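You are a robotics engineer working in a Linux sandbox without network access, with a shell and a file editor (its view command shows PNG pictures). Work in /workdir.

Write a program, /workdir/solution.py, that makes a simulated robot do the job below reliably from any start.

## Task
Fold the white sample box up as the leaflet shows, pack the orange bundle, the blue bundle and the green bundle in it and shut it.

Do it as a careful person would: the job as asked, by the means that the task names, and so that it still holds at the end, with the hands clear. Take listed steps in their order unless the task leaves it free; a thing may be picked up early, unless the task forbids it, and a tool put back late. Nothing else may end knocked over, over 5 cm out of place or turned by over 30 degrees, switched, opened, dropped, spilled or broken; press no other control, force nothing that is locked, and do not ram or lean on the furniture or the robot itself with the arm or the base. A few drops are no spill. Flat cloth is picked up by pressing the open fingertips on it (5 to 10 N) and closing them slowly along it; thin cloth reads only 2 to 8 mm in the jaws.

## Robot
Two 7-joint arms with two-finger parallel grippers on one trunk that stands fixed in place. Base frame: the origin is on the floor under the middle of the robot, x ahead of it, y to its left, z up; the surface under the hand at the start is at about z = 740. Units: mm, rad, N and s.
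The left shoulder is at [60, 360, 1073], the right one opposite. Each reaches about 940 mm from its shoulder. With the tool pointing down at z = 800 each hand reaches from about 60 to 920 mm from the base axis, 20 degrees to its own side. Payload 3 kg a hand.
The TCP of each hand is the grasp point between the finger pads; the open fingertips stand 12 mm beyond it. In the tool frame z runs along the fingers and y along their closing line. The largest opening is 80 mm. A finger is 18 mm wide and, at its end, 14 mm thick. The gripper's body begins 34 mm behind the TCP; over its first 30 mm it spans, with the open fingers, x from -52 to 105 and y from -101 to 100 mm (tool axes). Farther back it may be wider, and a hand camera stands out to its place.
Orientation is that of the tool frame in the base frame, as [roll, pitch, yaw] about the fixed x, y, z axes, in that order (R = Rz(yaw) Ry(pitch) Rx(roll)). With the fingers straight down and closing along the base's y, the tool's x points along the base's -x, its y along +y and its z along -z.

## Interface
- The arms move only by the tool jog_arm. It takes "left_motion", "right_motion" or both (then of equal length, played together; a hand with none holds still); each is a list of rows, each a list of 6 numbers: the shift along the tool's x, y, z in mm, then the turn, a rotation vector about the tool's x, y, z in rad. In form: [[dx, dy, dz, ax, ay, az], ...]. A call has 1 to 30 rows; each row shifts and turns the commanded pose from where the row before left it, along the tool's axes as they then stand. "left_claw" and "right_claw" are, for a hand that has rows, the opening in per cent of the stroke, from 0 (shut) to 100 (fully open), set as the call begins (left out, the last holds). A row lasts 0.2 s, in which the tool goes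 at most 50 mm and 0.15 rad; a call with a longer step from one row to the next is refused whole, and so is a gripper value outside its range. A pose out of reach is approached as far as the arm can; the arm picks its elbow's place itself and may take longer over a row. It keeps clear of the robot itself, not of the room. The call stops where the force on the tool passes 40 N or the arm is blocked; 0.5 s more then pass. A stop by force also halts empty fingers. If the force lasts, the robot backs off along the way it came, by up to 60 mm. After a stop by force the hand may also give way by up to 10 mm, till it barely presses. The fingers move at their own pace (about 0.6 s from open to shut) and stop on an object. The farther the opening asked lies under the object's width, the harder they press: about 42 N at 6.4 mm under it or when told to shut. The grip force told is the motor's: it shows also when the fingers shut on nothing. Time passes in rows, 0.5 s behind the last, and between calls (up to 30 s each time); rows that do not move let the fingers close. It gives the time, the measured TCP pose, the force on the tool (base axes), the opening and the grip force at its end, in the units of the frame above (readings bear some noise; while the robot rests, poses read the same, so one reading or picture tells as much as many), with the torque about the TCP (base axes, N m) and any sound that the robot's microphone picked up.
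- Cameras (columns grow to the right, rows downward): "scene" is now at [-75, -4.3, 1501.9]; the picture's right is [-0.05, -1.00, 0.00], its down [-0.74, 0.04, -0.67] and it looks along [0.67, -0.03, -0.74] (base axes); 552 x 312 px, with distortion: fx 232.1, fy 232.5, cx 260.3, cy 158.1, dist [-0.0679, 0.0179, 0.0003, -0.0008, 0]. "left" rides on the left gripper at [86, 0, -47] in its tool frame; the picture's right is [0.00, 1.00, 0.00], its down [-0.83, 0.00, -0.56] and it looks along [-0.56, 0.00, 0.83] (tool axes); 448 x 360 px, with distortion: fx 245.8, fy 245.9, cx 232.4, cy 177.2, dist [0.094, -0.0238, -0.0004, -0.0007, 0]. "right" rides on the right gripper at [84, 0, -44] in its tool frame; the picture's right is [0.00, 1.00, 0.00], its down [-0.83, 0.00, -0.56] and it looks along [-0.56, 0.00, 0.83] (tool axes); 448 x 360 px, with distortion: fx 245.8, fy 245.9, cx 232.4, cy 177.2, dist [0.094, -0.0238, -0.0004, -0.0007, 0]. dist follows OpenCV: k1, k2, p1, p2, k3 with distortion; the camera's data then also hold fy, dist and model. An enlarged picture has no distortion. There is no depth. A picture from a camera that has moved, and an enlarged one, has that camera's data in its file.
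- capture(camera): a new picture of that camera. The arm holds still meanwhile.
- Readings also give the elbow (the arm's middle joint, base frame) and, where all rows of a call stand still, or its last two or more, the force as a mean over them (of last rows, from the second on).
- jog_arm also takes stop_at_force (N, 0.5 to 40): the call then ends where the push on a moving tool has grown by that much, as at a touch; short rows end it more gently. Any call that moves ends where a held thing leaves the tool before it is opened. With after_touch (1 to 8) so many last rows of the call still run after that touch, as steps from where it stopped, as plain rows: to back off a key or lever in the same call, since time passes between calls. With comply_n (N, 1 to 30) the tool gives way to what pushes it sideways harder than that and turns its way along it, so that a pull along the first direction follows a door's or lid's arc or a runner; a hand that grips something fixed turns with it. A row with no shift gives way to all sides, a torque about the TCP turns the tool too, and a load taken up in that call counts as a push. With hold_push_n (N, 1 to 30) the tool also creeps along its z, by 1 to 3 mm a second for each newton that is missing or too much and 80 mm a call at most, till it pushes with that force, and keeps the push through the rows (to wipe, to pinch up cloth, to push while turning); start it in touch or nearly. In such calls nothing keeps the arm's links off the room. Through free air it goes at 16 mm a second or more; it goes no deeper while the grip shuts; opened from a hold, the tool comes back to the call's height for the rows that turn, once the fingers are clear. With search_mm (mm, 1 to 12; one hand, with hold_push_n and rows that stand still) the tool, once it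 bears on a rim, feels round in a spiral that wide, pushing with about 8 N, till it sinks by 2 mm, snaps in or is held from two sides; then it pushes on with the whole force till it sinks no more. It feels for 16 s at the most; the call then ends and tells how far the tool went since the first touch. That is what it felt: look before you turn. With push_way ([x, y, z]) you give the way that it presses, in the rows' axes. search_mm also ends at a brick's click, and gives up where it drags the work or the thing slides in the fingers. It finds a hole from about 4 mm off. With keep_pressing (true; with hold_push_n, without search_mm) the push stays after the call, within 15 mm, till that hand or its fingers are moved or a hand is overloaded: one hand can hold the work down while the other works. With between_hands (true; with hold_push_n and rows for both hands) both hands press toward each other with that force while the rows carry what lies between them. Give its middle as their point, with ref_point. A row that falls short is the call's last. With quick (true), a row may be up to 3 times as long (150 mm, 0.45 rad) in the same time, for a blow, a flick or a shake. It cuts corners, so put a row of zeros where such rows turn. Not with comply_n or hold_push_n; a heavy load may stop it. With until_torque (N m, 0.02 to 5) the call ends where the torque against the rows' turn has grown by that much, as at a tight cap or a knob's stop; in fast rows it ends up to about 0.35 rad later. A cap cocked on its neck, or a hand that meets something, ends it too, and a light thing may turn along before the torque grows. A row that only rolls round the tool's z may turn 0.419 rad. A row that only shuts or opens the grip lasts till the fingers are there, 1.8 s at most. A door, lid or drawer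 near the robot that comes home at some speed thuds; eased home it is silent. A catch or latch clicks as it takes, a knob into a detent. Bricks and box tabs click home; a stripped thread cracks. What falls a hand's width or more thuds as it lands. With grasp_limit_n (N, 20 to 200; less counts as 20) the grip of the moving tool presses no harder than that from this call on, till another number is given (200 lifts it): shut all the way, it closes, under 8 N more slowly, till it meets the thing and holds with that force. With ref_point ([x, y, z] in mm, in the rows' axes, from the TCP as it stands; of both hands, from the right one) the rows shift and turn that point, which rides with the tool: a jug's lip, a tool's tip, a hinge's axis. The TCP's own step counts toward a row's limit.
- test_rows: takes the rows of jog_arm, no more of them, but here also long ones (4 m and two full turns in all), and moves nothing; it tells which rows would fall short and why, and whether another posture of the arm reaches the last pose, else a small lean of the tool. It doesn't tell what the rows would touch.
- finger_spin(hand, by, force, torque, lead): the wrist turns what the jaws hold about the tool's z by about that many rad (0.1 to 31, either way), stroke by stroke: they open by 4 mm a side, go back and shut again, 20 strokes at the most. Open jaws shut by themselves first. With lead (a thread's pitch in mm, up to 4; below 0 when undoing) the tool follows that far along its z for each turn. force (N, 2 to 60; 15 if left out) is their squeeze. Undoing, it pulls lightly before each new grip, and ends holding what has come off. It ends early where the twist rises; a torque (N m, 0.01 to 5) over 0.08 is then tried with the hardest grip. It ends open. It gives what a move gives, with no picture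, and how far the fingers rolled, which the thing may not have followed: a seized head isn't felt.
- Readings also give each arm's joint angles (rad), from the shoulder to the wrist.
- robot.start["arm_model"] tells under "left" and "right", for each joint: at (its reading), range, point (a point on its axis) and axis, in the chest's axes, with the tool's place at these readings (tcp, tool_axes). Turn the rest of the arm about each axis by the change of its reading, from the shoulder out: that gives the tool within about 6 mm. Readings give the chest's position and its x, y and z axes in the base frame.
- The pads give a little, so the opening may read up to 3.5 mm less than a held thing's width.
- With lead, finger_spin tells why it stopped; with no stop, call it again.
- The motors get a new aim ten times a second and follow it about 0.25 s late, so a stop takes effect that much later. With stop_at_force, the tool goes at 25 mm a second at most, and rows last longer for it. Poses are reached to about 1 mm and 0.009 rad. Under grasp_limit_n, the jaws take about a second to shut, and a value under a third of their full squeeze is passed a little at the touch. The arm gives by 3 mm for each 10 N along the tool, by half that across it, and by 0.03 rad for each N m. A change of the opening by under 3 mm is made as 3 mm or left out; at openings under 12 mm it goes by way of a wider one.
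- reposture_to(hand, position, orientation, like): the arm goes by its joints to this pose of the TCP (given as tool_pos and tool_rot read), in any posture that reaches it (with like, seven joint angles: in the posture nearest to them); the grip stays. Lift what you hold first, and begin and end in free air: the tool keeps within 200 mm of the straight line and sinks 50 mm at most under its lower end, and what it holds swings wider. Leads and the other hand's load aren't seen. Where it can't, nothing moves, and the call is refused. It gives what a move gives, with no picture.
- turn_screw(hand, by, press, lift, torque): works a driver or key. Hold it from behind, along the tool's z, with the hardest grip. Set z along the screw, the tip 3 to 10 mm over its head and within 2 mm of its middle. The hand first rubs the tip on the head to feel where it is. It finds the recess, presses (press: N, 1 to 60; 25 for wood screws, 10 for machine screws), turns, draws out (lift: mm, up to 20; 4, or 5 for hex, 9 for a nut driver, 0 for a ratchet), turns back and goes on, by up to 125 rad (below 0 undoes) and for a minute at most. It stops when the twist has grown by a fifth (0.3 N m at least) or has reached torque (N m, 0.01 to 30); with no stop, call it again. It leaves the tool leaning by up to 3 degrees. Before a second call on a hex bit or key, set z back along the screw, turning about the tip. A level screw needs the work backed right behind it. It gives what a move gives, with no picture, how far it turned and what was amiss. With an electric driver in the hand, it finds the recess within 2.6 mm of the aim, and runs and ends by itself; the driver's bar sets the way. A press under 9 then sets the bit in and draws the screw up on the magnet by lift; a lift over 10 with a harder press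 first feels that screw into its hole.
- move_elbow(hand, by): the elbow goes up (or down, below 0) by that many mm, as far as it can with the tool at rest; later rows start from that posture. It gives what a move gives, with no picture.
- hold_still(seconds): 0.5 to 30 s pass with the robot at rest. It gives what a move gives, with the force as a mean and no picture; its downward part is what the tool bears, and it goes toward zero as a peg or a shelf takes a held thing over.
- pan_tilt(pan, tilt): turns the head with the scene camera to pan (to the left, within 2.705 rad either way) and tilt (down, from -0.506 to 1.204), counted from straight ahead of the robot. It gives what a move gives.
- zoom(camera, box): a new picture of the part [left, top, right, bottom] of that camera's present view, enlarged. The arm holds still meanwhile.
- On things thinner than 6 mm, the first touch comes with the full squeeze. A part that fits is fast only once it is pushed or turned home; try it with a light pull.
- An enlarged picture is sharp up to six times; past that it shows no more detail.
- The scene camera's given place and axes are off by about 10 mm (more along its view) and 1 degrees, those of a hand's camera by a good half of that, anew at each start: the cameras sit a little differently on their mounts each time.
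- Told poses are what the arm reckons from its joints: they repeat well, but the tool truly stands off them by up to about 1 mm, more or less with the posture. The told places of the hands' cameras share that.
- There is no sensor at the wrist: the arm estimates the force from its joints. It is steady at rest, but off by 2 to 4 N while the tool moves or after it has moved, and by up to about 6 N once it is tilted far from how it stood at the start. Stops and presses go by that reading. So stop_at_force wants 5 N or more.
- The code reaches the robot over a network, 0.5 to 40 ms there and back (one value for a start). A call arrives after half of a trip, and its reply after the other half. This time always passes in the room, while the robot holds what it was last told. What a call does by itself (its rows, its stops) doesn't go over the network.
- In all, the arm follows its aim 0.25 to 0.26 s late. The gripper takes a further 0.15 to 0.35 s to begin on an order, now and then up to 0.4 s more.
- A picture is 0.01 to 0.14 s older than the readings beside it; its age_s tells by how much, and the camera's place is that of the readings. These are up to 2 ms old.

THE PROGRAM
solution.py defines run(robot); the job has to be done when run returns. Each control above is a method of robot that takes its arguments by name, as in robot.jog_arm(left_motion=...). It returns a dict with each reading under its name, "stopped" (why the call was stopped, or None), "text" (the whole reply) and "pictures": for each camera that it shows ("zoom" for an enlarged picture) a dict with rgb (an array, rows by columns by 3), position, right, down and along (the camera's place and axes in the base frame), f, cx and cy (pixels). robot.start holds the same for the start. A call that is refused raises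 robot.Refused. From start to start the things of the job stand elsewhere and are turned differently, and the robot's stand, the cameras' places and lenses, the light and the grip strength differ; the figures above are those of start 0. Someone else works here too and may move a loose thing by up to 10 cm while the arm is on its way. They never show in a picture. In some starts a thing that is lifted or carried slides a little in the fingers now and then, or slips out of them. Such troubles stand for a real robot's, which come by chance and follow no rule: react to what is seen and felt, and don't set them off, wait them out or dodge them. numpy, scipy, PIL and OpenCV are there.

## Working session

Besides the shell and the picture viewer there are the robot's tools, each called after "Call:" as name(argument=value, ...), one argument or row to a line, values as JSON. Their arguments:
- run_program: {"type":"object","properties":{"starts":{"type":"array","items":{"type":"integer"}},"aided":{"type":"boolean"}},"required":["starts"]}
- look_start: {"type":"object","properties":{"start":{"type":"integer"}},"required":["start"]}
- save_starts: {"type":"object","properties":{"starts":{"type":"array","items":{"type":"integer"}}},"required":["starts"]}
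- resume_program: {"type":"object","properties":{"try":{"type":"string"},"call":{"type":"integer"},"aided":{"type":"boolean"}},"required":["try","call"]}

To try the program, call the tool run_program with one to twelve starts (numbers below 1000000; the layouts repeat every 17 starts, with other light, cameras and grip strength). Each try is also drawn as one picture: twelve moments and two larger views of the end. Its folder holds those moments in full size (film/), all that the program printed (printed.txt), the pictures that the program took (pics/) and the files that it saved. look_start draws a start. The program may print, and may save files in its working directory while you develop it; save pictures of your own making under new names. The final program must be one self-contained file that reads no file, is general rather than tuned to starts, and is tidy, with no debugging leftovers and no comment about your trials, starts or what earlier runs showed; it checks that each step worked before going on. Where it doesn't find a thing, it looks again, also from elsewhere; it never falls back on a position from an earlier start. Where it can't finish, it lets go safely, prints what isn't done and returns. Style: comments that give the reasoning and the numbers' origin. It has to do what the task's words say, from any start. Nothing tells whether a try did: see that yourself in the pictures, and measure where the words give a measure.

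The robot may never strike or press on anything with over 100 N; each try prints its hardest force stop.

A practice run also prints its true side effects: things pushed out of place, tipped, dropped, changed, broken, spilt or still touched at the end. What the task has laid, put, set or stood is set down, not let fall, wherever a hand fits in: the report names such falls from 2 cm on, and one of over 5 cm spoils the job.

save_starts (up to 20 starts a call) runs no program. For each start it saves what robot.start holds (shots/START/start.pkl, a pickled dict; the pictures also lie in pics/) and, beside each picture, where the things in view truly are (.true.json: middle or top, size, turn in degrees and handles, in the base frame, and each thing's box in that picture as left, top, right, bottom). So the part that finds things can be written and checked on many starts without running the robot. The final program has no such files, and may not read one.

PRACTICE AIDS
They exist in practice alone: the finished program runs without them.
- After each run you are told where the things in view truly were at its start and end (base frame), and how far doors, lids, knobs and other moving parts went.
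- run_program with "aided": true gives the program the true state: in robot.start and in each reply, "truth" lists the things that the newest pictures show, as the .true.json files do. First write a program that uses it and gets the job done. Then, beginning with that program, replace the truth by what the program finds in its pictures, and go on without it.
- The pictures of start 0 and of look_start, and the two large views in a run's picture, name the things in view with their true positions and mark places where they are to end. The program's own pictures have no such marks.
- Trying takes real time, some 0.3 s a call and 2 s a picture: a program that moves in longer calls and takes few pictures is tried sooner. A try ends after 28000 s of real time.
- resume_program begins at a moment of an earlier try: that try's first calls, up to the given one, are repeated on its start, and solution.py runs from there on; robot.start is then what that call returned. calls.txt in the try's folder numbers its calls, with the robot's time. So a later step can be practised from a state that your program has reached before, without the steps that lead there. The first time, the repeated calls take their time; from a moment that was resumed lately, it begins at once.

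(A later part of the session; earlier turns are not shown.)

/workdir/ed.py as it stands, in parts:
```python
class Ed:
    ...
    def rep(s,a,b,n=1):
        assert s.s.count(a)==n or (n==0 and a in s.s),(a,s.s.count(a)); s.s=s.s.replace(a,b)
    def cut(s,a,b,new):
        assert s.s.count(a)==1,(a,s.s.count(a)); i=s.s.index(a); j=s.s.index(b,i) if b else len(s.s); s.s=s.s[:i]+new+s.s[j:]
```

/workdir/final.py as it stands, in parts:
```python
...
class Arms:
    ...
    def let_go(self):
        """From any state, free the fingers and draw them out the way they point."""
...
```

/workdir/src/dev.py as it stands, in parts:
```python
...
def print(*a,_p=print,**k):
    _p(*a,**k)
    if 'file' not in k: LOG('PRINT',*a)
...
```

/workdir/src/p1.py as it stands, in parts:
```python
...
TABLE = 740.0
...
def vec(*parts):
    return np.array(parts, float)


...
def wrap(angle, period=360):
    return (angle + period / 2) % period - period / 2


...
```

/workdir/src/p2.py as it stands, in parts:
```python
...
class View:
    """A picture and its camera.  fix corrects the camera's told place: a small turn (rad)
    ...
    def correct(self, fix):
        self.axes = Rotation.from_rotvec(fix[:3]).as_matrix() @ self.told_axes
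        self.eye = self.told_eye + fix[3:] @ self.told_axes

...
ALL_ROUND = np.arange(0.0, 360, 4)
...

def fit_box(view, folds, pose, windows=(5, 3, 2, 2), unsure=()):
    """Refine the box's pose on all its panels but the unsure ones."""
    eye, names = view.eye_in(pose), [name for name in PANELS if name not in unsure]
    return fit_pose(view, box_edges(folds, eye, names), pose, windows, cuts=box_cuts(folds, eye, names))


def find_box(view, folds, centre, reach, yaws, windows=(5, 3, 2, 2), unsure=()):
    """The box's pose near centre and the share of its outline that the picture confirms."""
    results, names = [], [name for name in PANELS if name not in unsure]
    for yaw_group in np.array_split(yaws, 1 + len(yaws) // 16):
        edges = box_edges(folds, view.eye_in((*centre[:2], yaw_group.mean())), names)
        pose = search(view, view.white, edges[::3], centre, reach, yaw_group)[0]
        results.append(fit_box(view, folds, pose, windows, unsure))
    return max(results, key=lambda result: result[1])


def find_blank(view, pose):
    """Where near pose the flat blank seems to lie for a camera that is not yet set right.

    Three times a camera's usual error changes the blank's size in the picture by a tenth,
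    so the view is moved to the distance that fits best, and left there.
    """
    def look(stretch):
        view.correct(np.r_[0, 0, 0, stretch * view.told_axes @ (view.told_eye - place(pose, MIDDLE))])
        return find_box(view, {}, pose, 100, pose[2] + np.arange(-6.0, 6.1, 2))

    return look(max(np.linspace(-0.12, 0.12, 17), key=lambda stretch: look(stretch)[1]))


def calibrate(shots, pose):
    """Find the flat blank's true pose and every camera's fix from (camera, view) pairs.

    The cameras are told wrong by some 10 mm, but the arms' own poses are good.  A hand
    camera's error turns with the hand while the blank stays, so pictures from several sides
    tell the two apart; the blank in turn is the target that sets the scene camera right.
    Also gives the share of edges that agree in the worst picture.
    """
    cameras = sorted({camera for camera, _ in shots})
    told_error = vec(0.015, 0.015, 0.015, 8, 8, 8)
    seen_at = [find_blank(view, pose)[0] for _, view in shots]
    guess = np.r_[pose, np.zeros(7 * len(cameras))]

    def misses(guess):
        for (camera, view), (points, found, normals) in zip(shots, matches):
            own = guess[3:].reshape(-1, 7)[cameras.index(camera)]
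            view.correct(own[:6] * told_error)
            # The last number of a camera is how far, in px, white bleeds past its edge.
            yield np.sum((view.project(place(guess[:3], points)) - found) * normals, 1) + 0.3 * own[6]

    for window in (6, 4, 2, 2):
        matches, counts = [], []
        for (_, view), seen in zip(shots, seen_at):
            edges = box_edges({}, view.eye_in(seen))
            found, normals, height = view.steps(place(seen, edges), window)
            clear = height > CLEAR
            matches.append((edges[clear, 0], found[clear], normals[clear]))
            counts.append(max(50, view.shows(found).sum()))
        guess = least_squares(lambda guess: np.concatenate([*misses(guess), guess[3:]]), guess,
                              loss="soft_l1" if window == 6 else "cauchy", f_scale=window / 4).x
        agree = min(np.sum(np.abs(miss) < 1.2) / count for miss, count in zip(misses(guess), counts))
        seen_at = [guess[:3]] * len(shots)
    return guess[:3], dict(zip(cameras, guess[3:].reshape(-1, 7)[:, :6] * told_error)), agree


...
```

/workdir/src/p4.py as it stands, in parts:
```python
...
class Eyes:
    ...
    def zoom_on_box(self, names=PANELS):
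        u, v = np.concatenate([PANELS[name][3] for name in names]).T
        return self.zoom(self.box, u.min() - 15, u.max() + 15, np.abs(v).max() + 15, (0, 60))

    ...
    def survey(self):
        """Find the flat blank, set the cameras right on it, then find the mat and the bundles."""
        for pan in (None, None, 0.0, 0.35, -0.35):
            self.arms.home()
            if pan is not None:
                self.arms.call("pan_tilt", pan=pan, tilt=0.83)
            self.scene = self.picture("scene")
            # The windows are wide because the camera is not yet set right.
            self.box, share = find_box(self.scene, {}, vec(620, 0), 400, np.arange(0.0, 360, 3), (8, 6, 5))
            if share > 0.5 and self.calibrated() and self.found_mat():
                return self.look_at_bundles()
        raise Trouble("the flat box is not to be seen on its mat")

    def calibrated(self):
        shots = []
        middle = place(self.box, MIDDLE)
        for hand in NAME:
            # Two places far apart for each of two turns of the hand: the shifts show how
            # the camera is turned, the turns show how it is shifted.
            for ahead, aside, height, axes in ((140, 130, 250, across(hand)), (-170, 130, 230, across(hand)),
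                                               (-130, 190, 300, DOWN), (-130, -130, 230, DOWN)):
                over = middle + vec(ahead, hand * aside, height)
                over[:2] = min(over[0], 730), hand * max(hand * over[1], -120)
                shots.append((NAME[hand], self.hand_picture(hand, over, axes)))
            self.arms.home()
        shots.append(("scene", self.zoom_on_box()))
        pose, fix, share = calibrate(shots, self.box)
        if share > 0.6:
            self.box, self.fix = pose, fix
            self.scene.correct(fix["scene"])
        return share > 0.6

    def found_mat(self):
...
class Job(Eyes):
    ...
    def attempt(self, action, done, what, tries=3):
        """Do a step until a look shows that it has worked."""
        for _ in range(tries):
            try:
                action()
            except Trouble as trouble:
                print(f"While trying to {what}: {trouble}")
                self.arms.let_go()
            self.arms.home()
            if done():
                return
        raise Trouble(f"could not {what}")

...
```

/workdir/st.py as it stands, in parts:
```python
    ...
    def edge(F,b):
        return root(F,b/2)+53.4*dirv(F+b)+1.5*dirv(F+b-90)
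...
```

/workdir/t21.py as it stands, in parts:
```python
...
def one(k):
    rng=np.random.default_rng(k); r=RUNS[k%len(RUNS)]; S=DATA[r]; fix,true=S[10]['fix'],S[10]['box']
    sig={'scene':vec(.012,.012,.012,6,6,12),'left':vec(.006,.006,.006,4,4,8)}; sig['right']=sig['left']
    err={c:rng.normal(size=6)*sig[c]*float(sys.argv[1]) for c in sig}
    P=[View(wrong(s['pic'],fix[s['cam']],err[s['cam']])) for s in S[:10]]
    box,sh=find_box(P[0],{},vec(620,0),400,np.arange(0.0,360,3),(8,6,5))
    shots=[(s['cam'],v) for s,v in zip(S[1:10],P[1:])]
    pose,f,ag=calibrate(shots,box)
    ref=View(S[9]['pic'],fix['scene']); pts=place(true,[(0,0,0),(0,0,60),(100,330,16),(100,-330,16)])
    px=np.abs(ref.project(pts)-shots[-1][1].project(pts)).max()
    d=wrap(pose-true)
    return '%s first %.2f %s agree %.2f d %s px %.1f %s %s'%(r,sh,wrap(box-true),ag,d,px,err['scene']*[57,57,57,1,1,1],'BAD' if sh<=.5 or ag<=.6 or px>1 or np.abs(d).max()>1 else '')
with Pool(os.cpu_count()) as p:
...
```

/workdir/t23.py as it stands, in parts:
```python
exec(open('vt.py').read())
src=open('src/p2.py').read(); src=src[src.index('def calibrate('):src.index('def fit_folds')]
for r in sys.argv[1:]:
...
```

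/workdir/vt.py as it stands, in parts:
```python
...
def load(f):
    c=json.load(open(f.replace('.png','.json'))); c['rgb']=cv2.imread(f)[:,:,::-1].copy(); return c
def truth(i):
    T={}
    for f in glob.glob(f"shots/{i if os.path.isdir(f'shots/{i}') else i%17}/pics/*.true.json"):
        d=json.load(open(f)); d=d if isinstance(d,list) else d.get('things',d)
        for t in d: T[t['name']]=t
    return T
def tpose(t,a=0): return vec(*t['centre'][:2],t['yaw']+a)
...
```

```bash
cd /workdir; cat > e1.py <<'EOF'
from ed import Ed
with Ed('src/p2.py') as e:
    e.cut('def find_blank(view, pose):','def calibrate(shots, pose):','''def find_blank(view, centre, reach, yaws, distances):
    """Like find_box, for the flat blank and a camera that is not yet set right.

    Three times a camera's usual error changes the blank's size in the picture by a tenth.  So
    the view is tried at that many distances, and left at the one that fits best.
    """
    def look(stretch):
        view.correct(np.r_[0, 0, 0, stretch * view.told_axes @ (view.told_eye - vec(*centre[:2], TABLE))])
        return find_box(view, {}, centre, reach, yaws)

    return look(max(np.linspace(-0.12, 0.12, distances), key=lambda stretch: look(stretch)[1]))


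''')
    e.rep('''[find_blank(view, pose)[0] for _, view in shots]''','''[find_blank(view, pose, 100, pose[2] + np.arange(-6.0, 6.1, 2), 17)[0] for _, view in shots]''')
    e.rep('''    for window in (6, 4, 2, 2):
        matches, counts''','''    for window in (8, 8, 5, 3):
        matches, counts''')
    e.rep('''                              loss="soft_l1" if window == 6 else "cauchy", f_scale=window / 4).x
        agree = min(np.sum(np.abs(miss) < 1.2)''','''                              loss="soft_l1", f_scale=window / 4).x
        # An arm's own error of a millimetre or so comes to 2 px at the picture's near edge.
        agree = min(np.sum(np.abs(miss) < 2)''')
    e.rep('''def fit_box(view, folds, pose, windows=(5, 3, 2, 2), unsure=()):''','''def fit_box(view, folds, pose, unsure=()):''')
    e.rep('''names), pose, windows, cuts=box_cuts''','''names), pose, cuts=box_cuts''')
    e.rep('''def find_box(view, folds, centre, reach, yaws, windows=(5, 3, 2, 2), unsure=()):''','''def find_box(view, folds, centre, reach, yaws, unsure=()):''')
    e.rep('''fit_box(view, folds, pose, windows, unsure)''','''fit_box(view, folds, pose, unsure)''')
with Ed('src/p4.py') as e:
    e.rep('''            # The windows are wide because the camera is not yet set right.
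            self.box, share = find_box(self.scene, {}, vec(620, 0), 400, np.arange(0.0, 360, 3), (8, 6, 5))
''','''            self.box, share = find_blank(self.scene, vec(620, 0), 400, ALL_ROUND, 7)
''')
    e.rep('''        shots.append(("scene", self.zoom_on_box()))
        pose, fix, share = calibrate(shots, self.box)
        if share > 0.6:
            self.box, self.fix = pose, fix
            self.scene.correct(fix["scene"])
        return share > 0.6
''','''        view = self.zoom_on_box()
        pose, fix, share = calibrate([*shots, ("scene", view)], self.box)
        # The fingers hide some of the outline from their cameras; the head sees all of it.
        if share < 0.6 or fit_box(view, {}, pose)[1] < 0.75:
            return False
        self.box, self.fix = pose, fix
        self.scene.correct(fix["scene"])
        return True
''')
EOF
cat ed.py; python3 e1.py; grep -n "fit_box(\|find_box(" src/*.py | cut -c1-170; sed -n '/^def find_blank/,/^def fit_folds/p' src/p2.py
python3 - <<'EOF'
s=open('/workdir/t21.py').read()
s=s.replace("find_box(P[0],{},vec(620,0),400,np.arange(0.0,360,3),(8,6,5))","find_blank(P[0],vec(620,0),400,ALL_ROUND,7); t1=time.process_time()")
s=s.replace("    box,sh=","    t0=time.process_time(); box,sh=")
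s=s.replace("    d=wrap(pose-true)\n","    d=wrap(pose-true); sc=fit_box(shots[-1][1],{},pose)[1]; print('%s first %.2f agree %.2f scene %.2f px %.1f'%(r,sh,ag,sc,px),d,err['scene']*[57,57,57,1,1,1],'t %.0f %.0f'%(t1-t0,time.process_time()-t1),flush=True)\n")
open('/workdir/t21.py','w').write(s)
EOF
time timeout 570 python3 t21.py 2 48 > v/mc.txt; sort -k3,3 -n v/mc.txt | cut -c1-170 | head -60
```

```text
class Ed:
    def __init__(s,p): s.p='/workdir/'+p; s.s=open(s.p).read()
    def __enter__(s): return s
    def __exit__(s,t,*a):
        if t is None: open(s.p,'w').write(s.s)
    def rep(s,a,b,n=1):
        assert s.s.count(a)==n or (n==0 and a in s.s),(a,s.s.count(a)); s.s=s.s.replace(a,b)
    def cut(s,a,b,new):
        assert s.s.count(a)==1,(a,s.s.count(a)); i=s.s.index(a); j=s.s.index(b,i) if b else len(s.s); s.s=s.s[:i]+new+s.s[j:]
src/dev.py:61:def fit_box(*a,**k):
src/p2.py:251:def fit_box(view, folds, pose, unsure=()):
src/p2.py:257:def find_box(view, folds, centre, reach, yaws, unsure=()):
src/p2.py:263:        results.append(fit_box(view, folds, pose, unsure))
src/p2.py:275:        return find_box(view, {}, centre, reach, yaws)
src/p4.py:105:        if share < 0.6 or fit_box(view, {}, pose)[1] < 0.75:
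src/p4.py:122:            self.box, share = self.refind_box(self.zoom_on_box(), unsure)
src/p4.py:126:                self.box, _ = find_box(view, self.folds, place(self.mat, (150, 0, 0)), 300, ALL_ROUND, unsure=unsure)
src/p4.py:129:    def refind_box(self, view, unsure=()):
src/p4.py:131:        here = fit_box(view, self.folds, self.box, unsure=unsure)
src/p4.py:134:        elsewhere = find_box(view, self.folds, self.box, 120, self.box[2] + np.arange(-30, 31, 3), unsure=unsure)
src/p4.py:135:        elsewhere = fit_box(view, self.folds, elsewhere[0], unsure=unsure)
src/p4.py:140:        pose, share = self.refind_box(self.zoom_on_box(), ["tuck"])
src/p4.py:162:            for pose in (self.box, fit_box(view, self.folds, self.box, unsure=names)[0]):
src/p4.py:876:        if fit_box(self.zoom_on_box(), self.folds, self.box, unsure=LID_PANELS)[1] < 0.2:
def find_blank(view, centre, reach, yaws, distances):
    """Like find_box, for the flat blank and a camera that is not yet set right.

    Three times a camera's usual error changes the blank's size in the picture by a tenth.  So
    the view is tried at that many distances, and left at the one that fits best.
    """
    def look(stretch):
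        view.correct(np.r_[0, 0, 0, stretch * view.told_axes @ (view.told_eye - vec(*centre[:2], TABLE))])
        return find_box(view, {}, centre, reach, yaws)

    return look(max(np.linspace(-0.12, 0.12, distances), key=lambda stretch: look(stretch)[1]))


def calibrate(shots, pose):
    """Find the flat blank's true pose and every camera's fix from (camera, view) pairs.

    The cameras are told wrong by some 10 mm, but the arms' own poses are good.  A hand
    camera's error turns with the hand while the blank stays, so pictures from several sides
    tell the two apart; the blank in turn is the target that sets the scene camera right.
    Also gives the share of edges that agree in the worst picture.
    """
    cameras = sorted({camera for camera, _ in shots})
    told_error = vec(0.015, 0.015, 0.015, 8, 8, 8)
    seen_at = [find_blank(view, pose, 100, pose[2] + np.arange(-6.0, 6.1, 2), 17)[0] for _, view in shots]
    guess = np.r_[pose, np.zeros(7 * len(cameras))]

    def misses(guess):
        for (camera, view), (points, found, normals) in zip(shots, matches):
            own = guess[3:].reshape(-1, 7)[cameras.index(camera)]
            view.correct(own[:6] * told_error)
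            # The last number of a camera is how far, in px, white bleeds past its edge.
            yield np.sum((view.project(place(guess[:3], points)) - found) * normals, 1) + 0.3 * own[6]

    for window in (8, 8, 5, 3):
        matches, counts = [], []
        for (_, view), seen in zip(shots, seen_at):
            edges = box_edges({}, view.eye_in(seen))
            found, normals, height = view.steps(place(seen, edges), window)
            clear = height > CLEAR
            matches.append((edges[clear, 0], found[clear], normals[clear]))
            counts.append(max(50, view.shows(found).sum()))
        guess = least_squares(lambda guess: np.concatenate([*misses(guess), guess[3:]]), guess,
                              loss="soft_l1", f_scale=window / 4).x
        # An arm's own error of a millimetre or so comes to 2 px at the picture's near edge.
        agree = min(np.sum(np.abs(miss) < 2) / count for miss, count in zip(misses(guess), counts))
        seen_at = [guess[:3]] * len(shots)
    return guess[:3], dict(zip(cameras, guess[3:].reshape(-1, 7)[:, :6] * told_error)), agree


def fit_folds(view, pose, folds, *choices):
48 first [0.68, 0.7, 0.74, 0.74, 0.75, 0.76, 0.77, 0.77] agree [0.74, 0.75, 0.79, 0.79, 0.79, 0.79, 0.79, 0.79]
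086_start1021 first 0.68 [-71.92 -77.07  -1.05] agree 0.74 d [ 0.25 -0.29 -0.02] px 9.7 [ 2.5  -4.21  1.31  0.84 15.82  9.26] BAD
086_start1021 first 0.68 agree 0.74 scene 0.36 px 9.7 [ 0.25 -0.29 -0.02] [ 2.5  -4.21  1.31  0.84 15.82  9.26] t 7 13
086_start1038 first 0.70 [-68.08 -50.3   -1.64] agree 0.75 d [-0.01  0.02 -0.01] px 9.2 [ 2.79 -3.5   0.57 -6.81 -5.43 -5.17] BAD
086_start1038 first 0.70 agree 0.75 scene 0.33 px 9.2 [-0.01  0.02 -0.01] [ 2.79 -3.5   0.57 -6.81 -5.43 -5.17] t 7 12
086_start1027 first 0.74 agree 0.87 scene 1.00 px 0.1 [ 0.02 -0.15  0.01] [ -2.63  -4.13   1.58  18.75  15.95 -10.31] t 7 12
086_start2008 first 0.74 agree 0.79 scene 1.00 px 0.5 [-0.52 -0.49  0.05] [-0.05 -1.72  3.52  5.78  7.72 -4.99] t 7 12
086_start2011 first 0.75 agree 0.84 scene 1.00 px 0.1 [0.04 0.03 0.01] [-1.1  -1.81 -0.34  5.05 13.63  2.63] t 6 12
086_start2008 first 0.76 agree 0.79 scene 1.00 px 0.6 [-0.52 -0.49  0.05] [ -1.91  -1.65  -1.78  -7.47  17.37 -38.43] t 6 12
086_start0 first 0.77 agree 0.91 scene 1.00 px 0.4 [-0.07 -0.2  -0.08] [-1.52 -0.39 -0.36 -2.84 13.43  3.19] t 6 11
086_start1038 first 0.77 agree 0.92 scene 0.99 px 0.1 [-0.01  0.02 -0.01] [ -1.1    0.33  -2.27   7.87  13.72 -10.86] t 7 12
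086_start2011 first 0.77 agree 0.84 scene 1.00 px 0.2 [0.04 0.03 0.01] [ -0.91   0.13  -2.6  -23.28 -16.93 -19.21] t 6 12
086_start0 first 0.78 agree 0.91 scene 1.00 px 0.4 [-0.07 -0.19 -0.08] [ 1.44  2.43 -3.49 -1.66 12.16 32.45] t 6 12
086_start2008 first 0.80 agree 0.79 scene 1.00 px 0.5 [-0.51 -0.49  0.05] [-1.65  0.18 -0.32 -6.29  3.5  22.28] t 6 12
086_start0 first 0.81 agree 0.91 scene 1.00 px 0.3 [-0.07 -0.2  -0.08] [ 2.15  1.02 -1.33 -2.54 -3.44 56.7 ] t 7 12
086_start1038 first 0.81 agree 0.92 scene 0.99 px 0.0 [-0.01  0.02 -0.01] [-1.96 -1.28  0.54 -6.29  6.31 19.38] t 6 12
086_start2008 first 0.81 agree 0.79 scene 1.00 px 0.5 [-0.52 -0.49  0.05] [ -0.69   1.67  -0.37   8.76 -14.03 -34.31] t 6 12
086_start1027 first 0.82 agree 0.86 scene 1.00 px 0.1 [ 0.02 -0.15  0.01] [ 1.98  0.14  0.45 13.64  9.89 13.89] t 7 11
086_start1027 first 0.82 agree 0.87 scene 1.00 px 0.1 [ 0.02 -0.15  0.01] [ -0.49   1.65   1.91   3.81   4.97 -11.75] t 7 12
086_start2011 first 0.83 agree 0.84 scene 1.00 px 0.1 [0.04 0.03 0.01] [-0.54  0.07 -0.23 -2.02  0.75 -5.42] t 7 12
086_start2008 first 0.84 agree 0.79 scene 1.00 px 0.6 [-0.51 -0.49  0.05] [ -1.56  -1.46  -1.04   9.22 -12.46 -24.62] t 6 12
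086_start0 first 0.85 agree 0.91 scene 1.00 px 0.3 [-0.07 -0.2  -0.08] [ 1.85  0.47 -1.59 -2.25 -4.07 -5.46] t 6 12
086_start1027 first 0.87 agree 0.87 scene 1.00 px 0.1 [ 0.02 -0.15  0.01] [ -2.38  -1.83  -1.86  -4.22 -27.75  -4.53] t 6 12
086_start1038 first 0.87 agree 0.92 scene 0.99 px 0.1 [-0.01  0.02 -0.  ] [  0.49   2.07  -2.44  20.24  -0.57 -19.2 ] t 6 12
086_start0 first 0.89 agree 0.91 scene 1.00 px 0.4 [-0.07 -0.19 -0.08] [ -0.59  -1.55   0.92 -13.29  24.17  22.18] t 6 12
086_start1038 first 0.89 agree 0.92 scene 0.99 px 0.0 [-0.01  0.02 -0.01] [-0.63 -0.85  0.19 10.13 -1.78  6.3 ] t 6 12
086_start1027 first 0.90 agree 0.87 scene 1.00 px 0.1 [ 0.02 -0.15  0.01] [  1.24   1.03  -0.03   7.83  -7.81 -43.91] t 7 12
086_start2008 first 0.90 agree 0.79 scene 1.00 px 0.5 [-0.51 -0.49  0.05] [-1.51 -0.99 -1.07  3.2  -2.98  3.04] t 6 12
086_start2011 first 0.90 agree 0.84 scene 1.00 px 0.1 [0.04 0.03 0.01] [ -1.68   0.37  -0.01   6.02 -15.92  26.59] t 6 12
086_start2011 first 0.90 agree 0.84 scene 1.00 px 0.1 [0.04 0.03 0.01] [-1.56  1.06  1.57  8.83 17.38  0.08] t 6 11
086_start2008 first 0.91 agree 0.79 scene 1.00 px 0.5 [-0.52 -0.49  0.05] [-0.81  0.86  1.42 12.37 21.81 -9.24] t 6 11
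086_start1021 first 0.94 agree 0.86 scene 1.00 px 0.3 [ 0.25 -0.29 -0.01] [ 1.23 -0.63 -1.8   7.9  11.47 12.59] t 6 11
086_start2011 first 0.94 agree 0.84 scene 1.00 px 0.1 [0.04 0.03 0.01] [  1.51   0.46  -0.74 -15.12 -22.74   0.45] t 7 12
086_start1038 first 0.95 agree 0.92 scene 0.99 px 0.0 [-0.01  0.02 -0.  ] [  0.54  -0.77   0.81   0.51 -18.85  24.04] t 6 12
086_start1021 first 0.96 agree 0.86 scene 1.00 px 0.3 [ 0.25 -0.28 -0.02] [  0.33   0.93  -0.8  -10.9  -23.9   23.32] t 6 11
086_start1021 first 0.96 agree 0.86 scene 1.00 px 0.3 [ 0.25 -0.29 -0.02] [  0.     0.41  -0.38 -10.69  -5.46 -23.8 ] t 6 12
086_start2011 first 0.96 agree 0.84 scene 1.00 px 0.2 [0.04 0.03 0.01] [  0.05   1.86   1.68  -6.12  -3.58 -12.66] t 7 11
086_start1021 first 0.97 agree 0.86 scene 1.00 px 0.3 [ 0.25 -0.28 -0.01] [ -0.54   0.36   0.83 -11.67   9.21   6.12] t 6 12
086_start1021 first 0.97 agree 0.86 scene 1.00 px 0.3 [ 0.25 -0.28 -0.02] [  0.47   1.12   0.45 -15.64  10.86  10.71] t 6 12
086_start1021 first 0.97 agree 0.86 scene 1.00 px 0.3 [ 0.25 -0.28 -0.02] [  0.48  -0.01  -0.73 -27.32   0.22  22.26] t 6 12
086_start1021 first 0.97 agree 0.86 scene 1.00 px 0.3 [ 0.25 -0.29 -0.01] [ -0.51   1.36   0.57  -7.42   8.07 -34.8 ] t 6 12
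086_start0 first 0.98 agree 0.91 scene 1.00 px 0.3 [-0.07 -0.2  -0.08] [ -0.01   1.43   1.01   8.69  19.43 -28.93] t 7 12
086_start0 first 0.98 agree 0.91 scene 1.00 px 0.4 [-0.07 -0.2  -0.08] [  0.42  -1.42   1.03  11.29 -23.41 -31.25] t 6 12
086_start1027 first 0.98 agree 0.87 scene 1.00 px 0.1 [ 0.02 -0.15  0.01] [ 1.98  0.19  0.37 10.48  5.4  36.64] t 6 12
086_start0 first 0.99 agree 0.91 scene 1.00 px 0.3 [-0.07 -0.19 -0.08] [ 0.17 -0.18  0.88  1.26 -6.43  8.68] t 7 11
086_start1027 first 0.99 agree 0.87 scene 1.00 px 0.2 [ 0.02 -0.14  0.01] [  0.26  -0.72  -0.57 -29.3   21.6   27.46] t 7 11
086_start1027 first 0.99 agree 0.87 scene 1.00 px 0.2 [ 0.02 -0.15  0.01] [  0.95  -1.34  -2.15 -35.1   -4.24  29.94] t 6 12
086_start1038 first 0.99 agree 0.92 scene 0.99 px 0.0 [-0.01  0.02 -0.01] [  0.03   0.4    0.25 -10.44 -14.03   8.27] t 6 11
086_start1038 first 0.99 agree 0.92 scene 0.99 px 0.1 [-0.01  0.02 -0.01] [  1.72   1.06   1.32 -12.99  10.4   -4.04] t 6 11
086_start2008 first 0.99 agree 0.79 scene 1.00 px 0.5 [-0.51 -0.49  0.05] [ -0.89  -0.24   2.28   7.91 -19.7   -0.12] t 6 12
086_start2011 first 0.99 agree 0.84 scene 1.00 px 0.1 [0.04 0.03 0.01] [  0.76   0.3   -0.08 -27.83   5.18 -51.03] t 7 12
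real	7m24.779s
user	12m37.780s
sys	2m3.980s
```

```bash
cd /workdir; cat > t24.py <<'EOF'
import os; os.environ['OMP_NUM_THREADS']=os.environ['OPENBLAS_NUM_THREADS']='1'
exec(open('vt.py').read())
cv2.setNumThreads(1)
from multiprocessing import Pool
def one(i):
    pic=pickle.load(open(f'shots/{i}/start.pkl','rb'))['pictures']['scene']
    p,sh=find_blank(View(pic),vec(620,0),400,ALL_ROUND,7); d=wrap(p-tpose(truth(i)['white sample box'],90))
    return '%d %.2f %s'%(i,sh,d.round().astype(int))
with Pool(2) as p: print(' | '.join(p.map(one,sorted(int(d) for d in os.listdir('shots') if d.isdigit()),1)))
EOF
time python3 t24.py
```

```text
0 0.99 [-8 15  0] | 1 0.96 [11  7  0] | 2 0.88 [32 18  0] | 3 0.88 [ 16 -19   0] | 4 1.00 [11 22  1] | 5 0.99 [ 6  0 -1] | 6 0.86 [28 10  0] | 7 0.79 [-25 -11  -1] | 8 1.00 [  1 -13  -1] | 9 0.99 [-14  14   0] | 10 1.00 [0 9 0] | 11 0.80 [20 -1 -1] | 12 0.99 [-25  10   1] | 13 0.99 [  2 -13   0] | 14 0.99 [ 2 22  0] | 15 0.99 [-23  -3   0] | 16 0.98 [-25   9   0] | 18 0.83 [  3 -15   0] | 19 1.00 [20 -7 -2] | 20 1.00 [2 4 1] | 21 1.00 [ 23 -10   0] | 22 0.98 [-12  26   0] | 23 1.00 [ 13 -21   0] | 24 0.82 [ 17 -21  -1] | 25 1.00 [ 8 15  0] | 26 0.81 [19  7 -1] | 27 0.96 [-9 -4  1] | 28 1.00 [ -5 -14  -1] | 29 1.00 [ -4 -14   0] | 30 1.00 [ 2 17  0] | 31 0.93 [ 27 -18   0] | 32 1.00 [-7  0  0] | 33 1.00 [ 2 25  1] | 34 1.00 [30  3  1] | 36 0.90 [12  7  0] | 53 0.89 [-11 -10  -1] | 70 1.00 [-5 17  0]
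real	2m2.396s
user	3m23.738s
sys	0m34.953s
```

```bash
cd /workdir; ls v | head -40; ls pics | head
```

```text
a.png
b.png
mc.txt
```

```bash
cd /workdir; cat > e1.py <<'EOF'
from ed import Ed
with Ed('src/p4.py') as e:
    e.rep('''        except Trouble as trouble:
            job.arms.let_go()
''','''        except Exception as trouble:
            # Whatever has gone wrong, the hands must not stay on the box.
            job.arms.let_go()
''')
EOF
python3 e1.py; awk 'length>120{print FILENAME": "FNR}' src/p[1-4].py; cat src/p[1-4].py > solution.py; cp solution.py final.py; rm -rf src_087; cp -r src src_087; python3 -c "import solution; print('ok')"; tail -18 solution.py
```

```text
ok

def run(robot):
    job = Job(robot)
    steps = [("find the box and the bundles", job.survey), ("fold the sides up", job.fold_sides),
             ("fold the ears in", job.fold_ears), ("fold and lock the front wall", job.fold_front),
             ("fold the lid's wings and tuck", job.fold_lid_flaps), ("pack the bundles", job.pack),
             ("shut the lid", job.shut)]
    for index, (_, step) in enumerate(steps):
        try:
            step()
        except Exception as trouble:
            # Whatever has gone wrong, the hands must not stay on the box.
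            job.arms.let_go()
            with contextlib.suppress(Trouble):
                job.arms.home()
            print(f"Stopped: {trouble}. Not done: {'; '.join(what for what, _ in steps[index:])}.")
            return
    print("The box is folded, packed and shut.")
```

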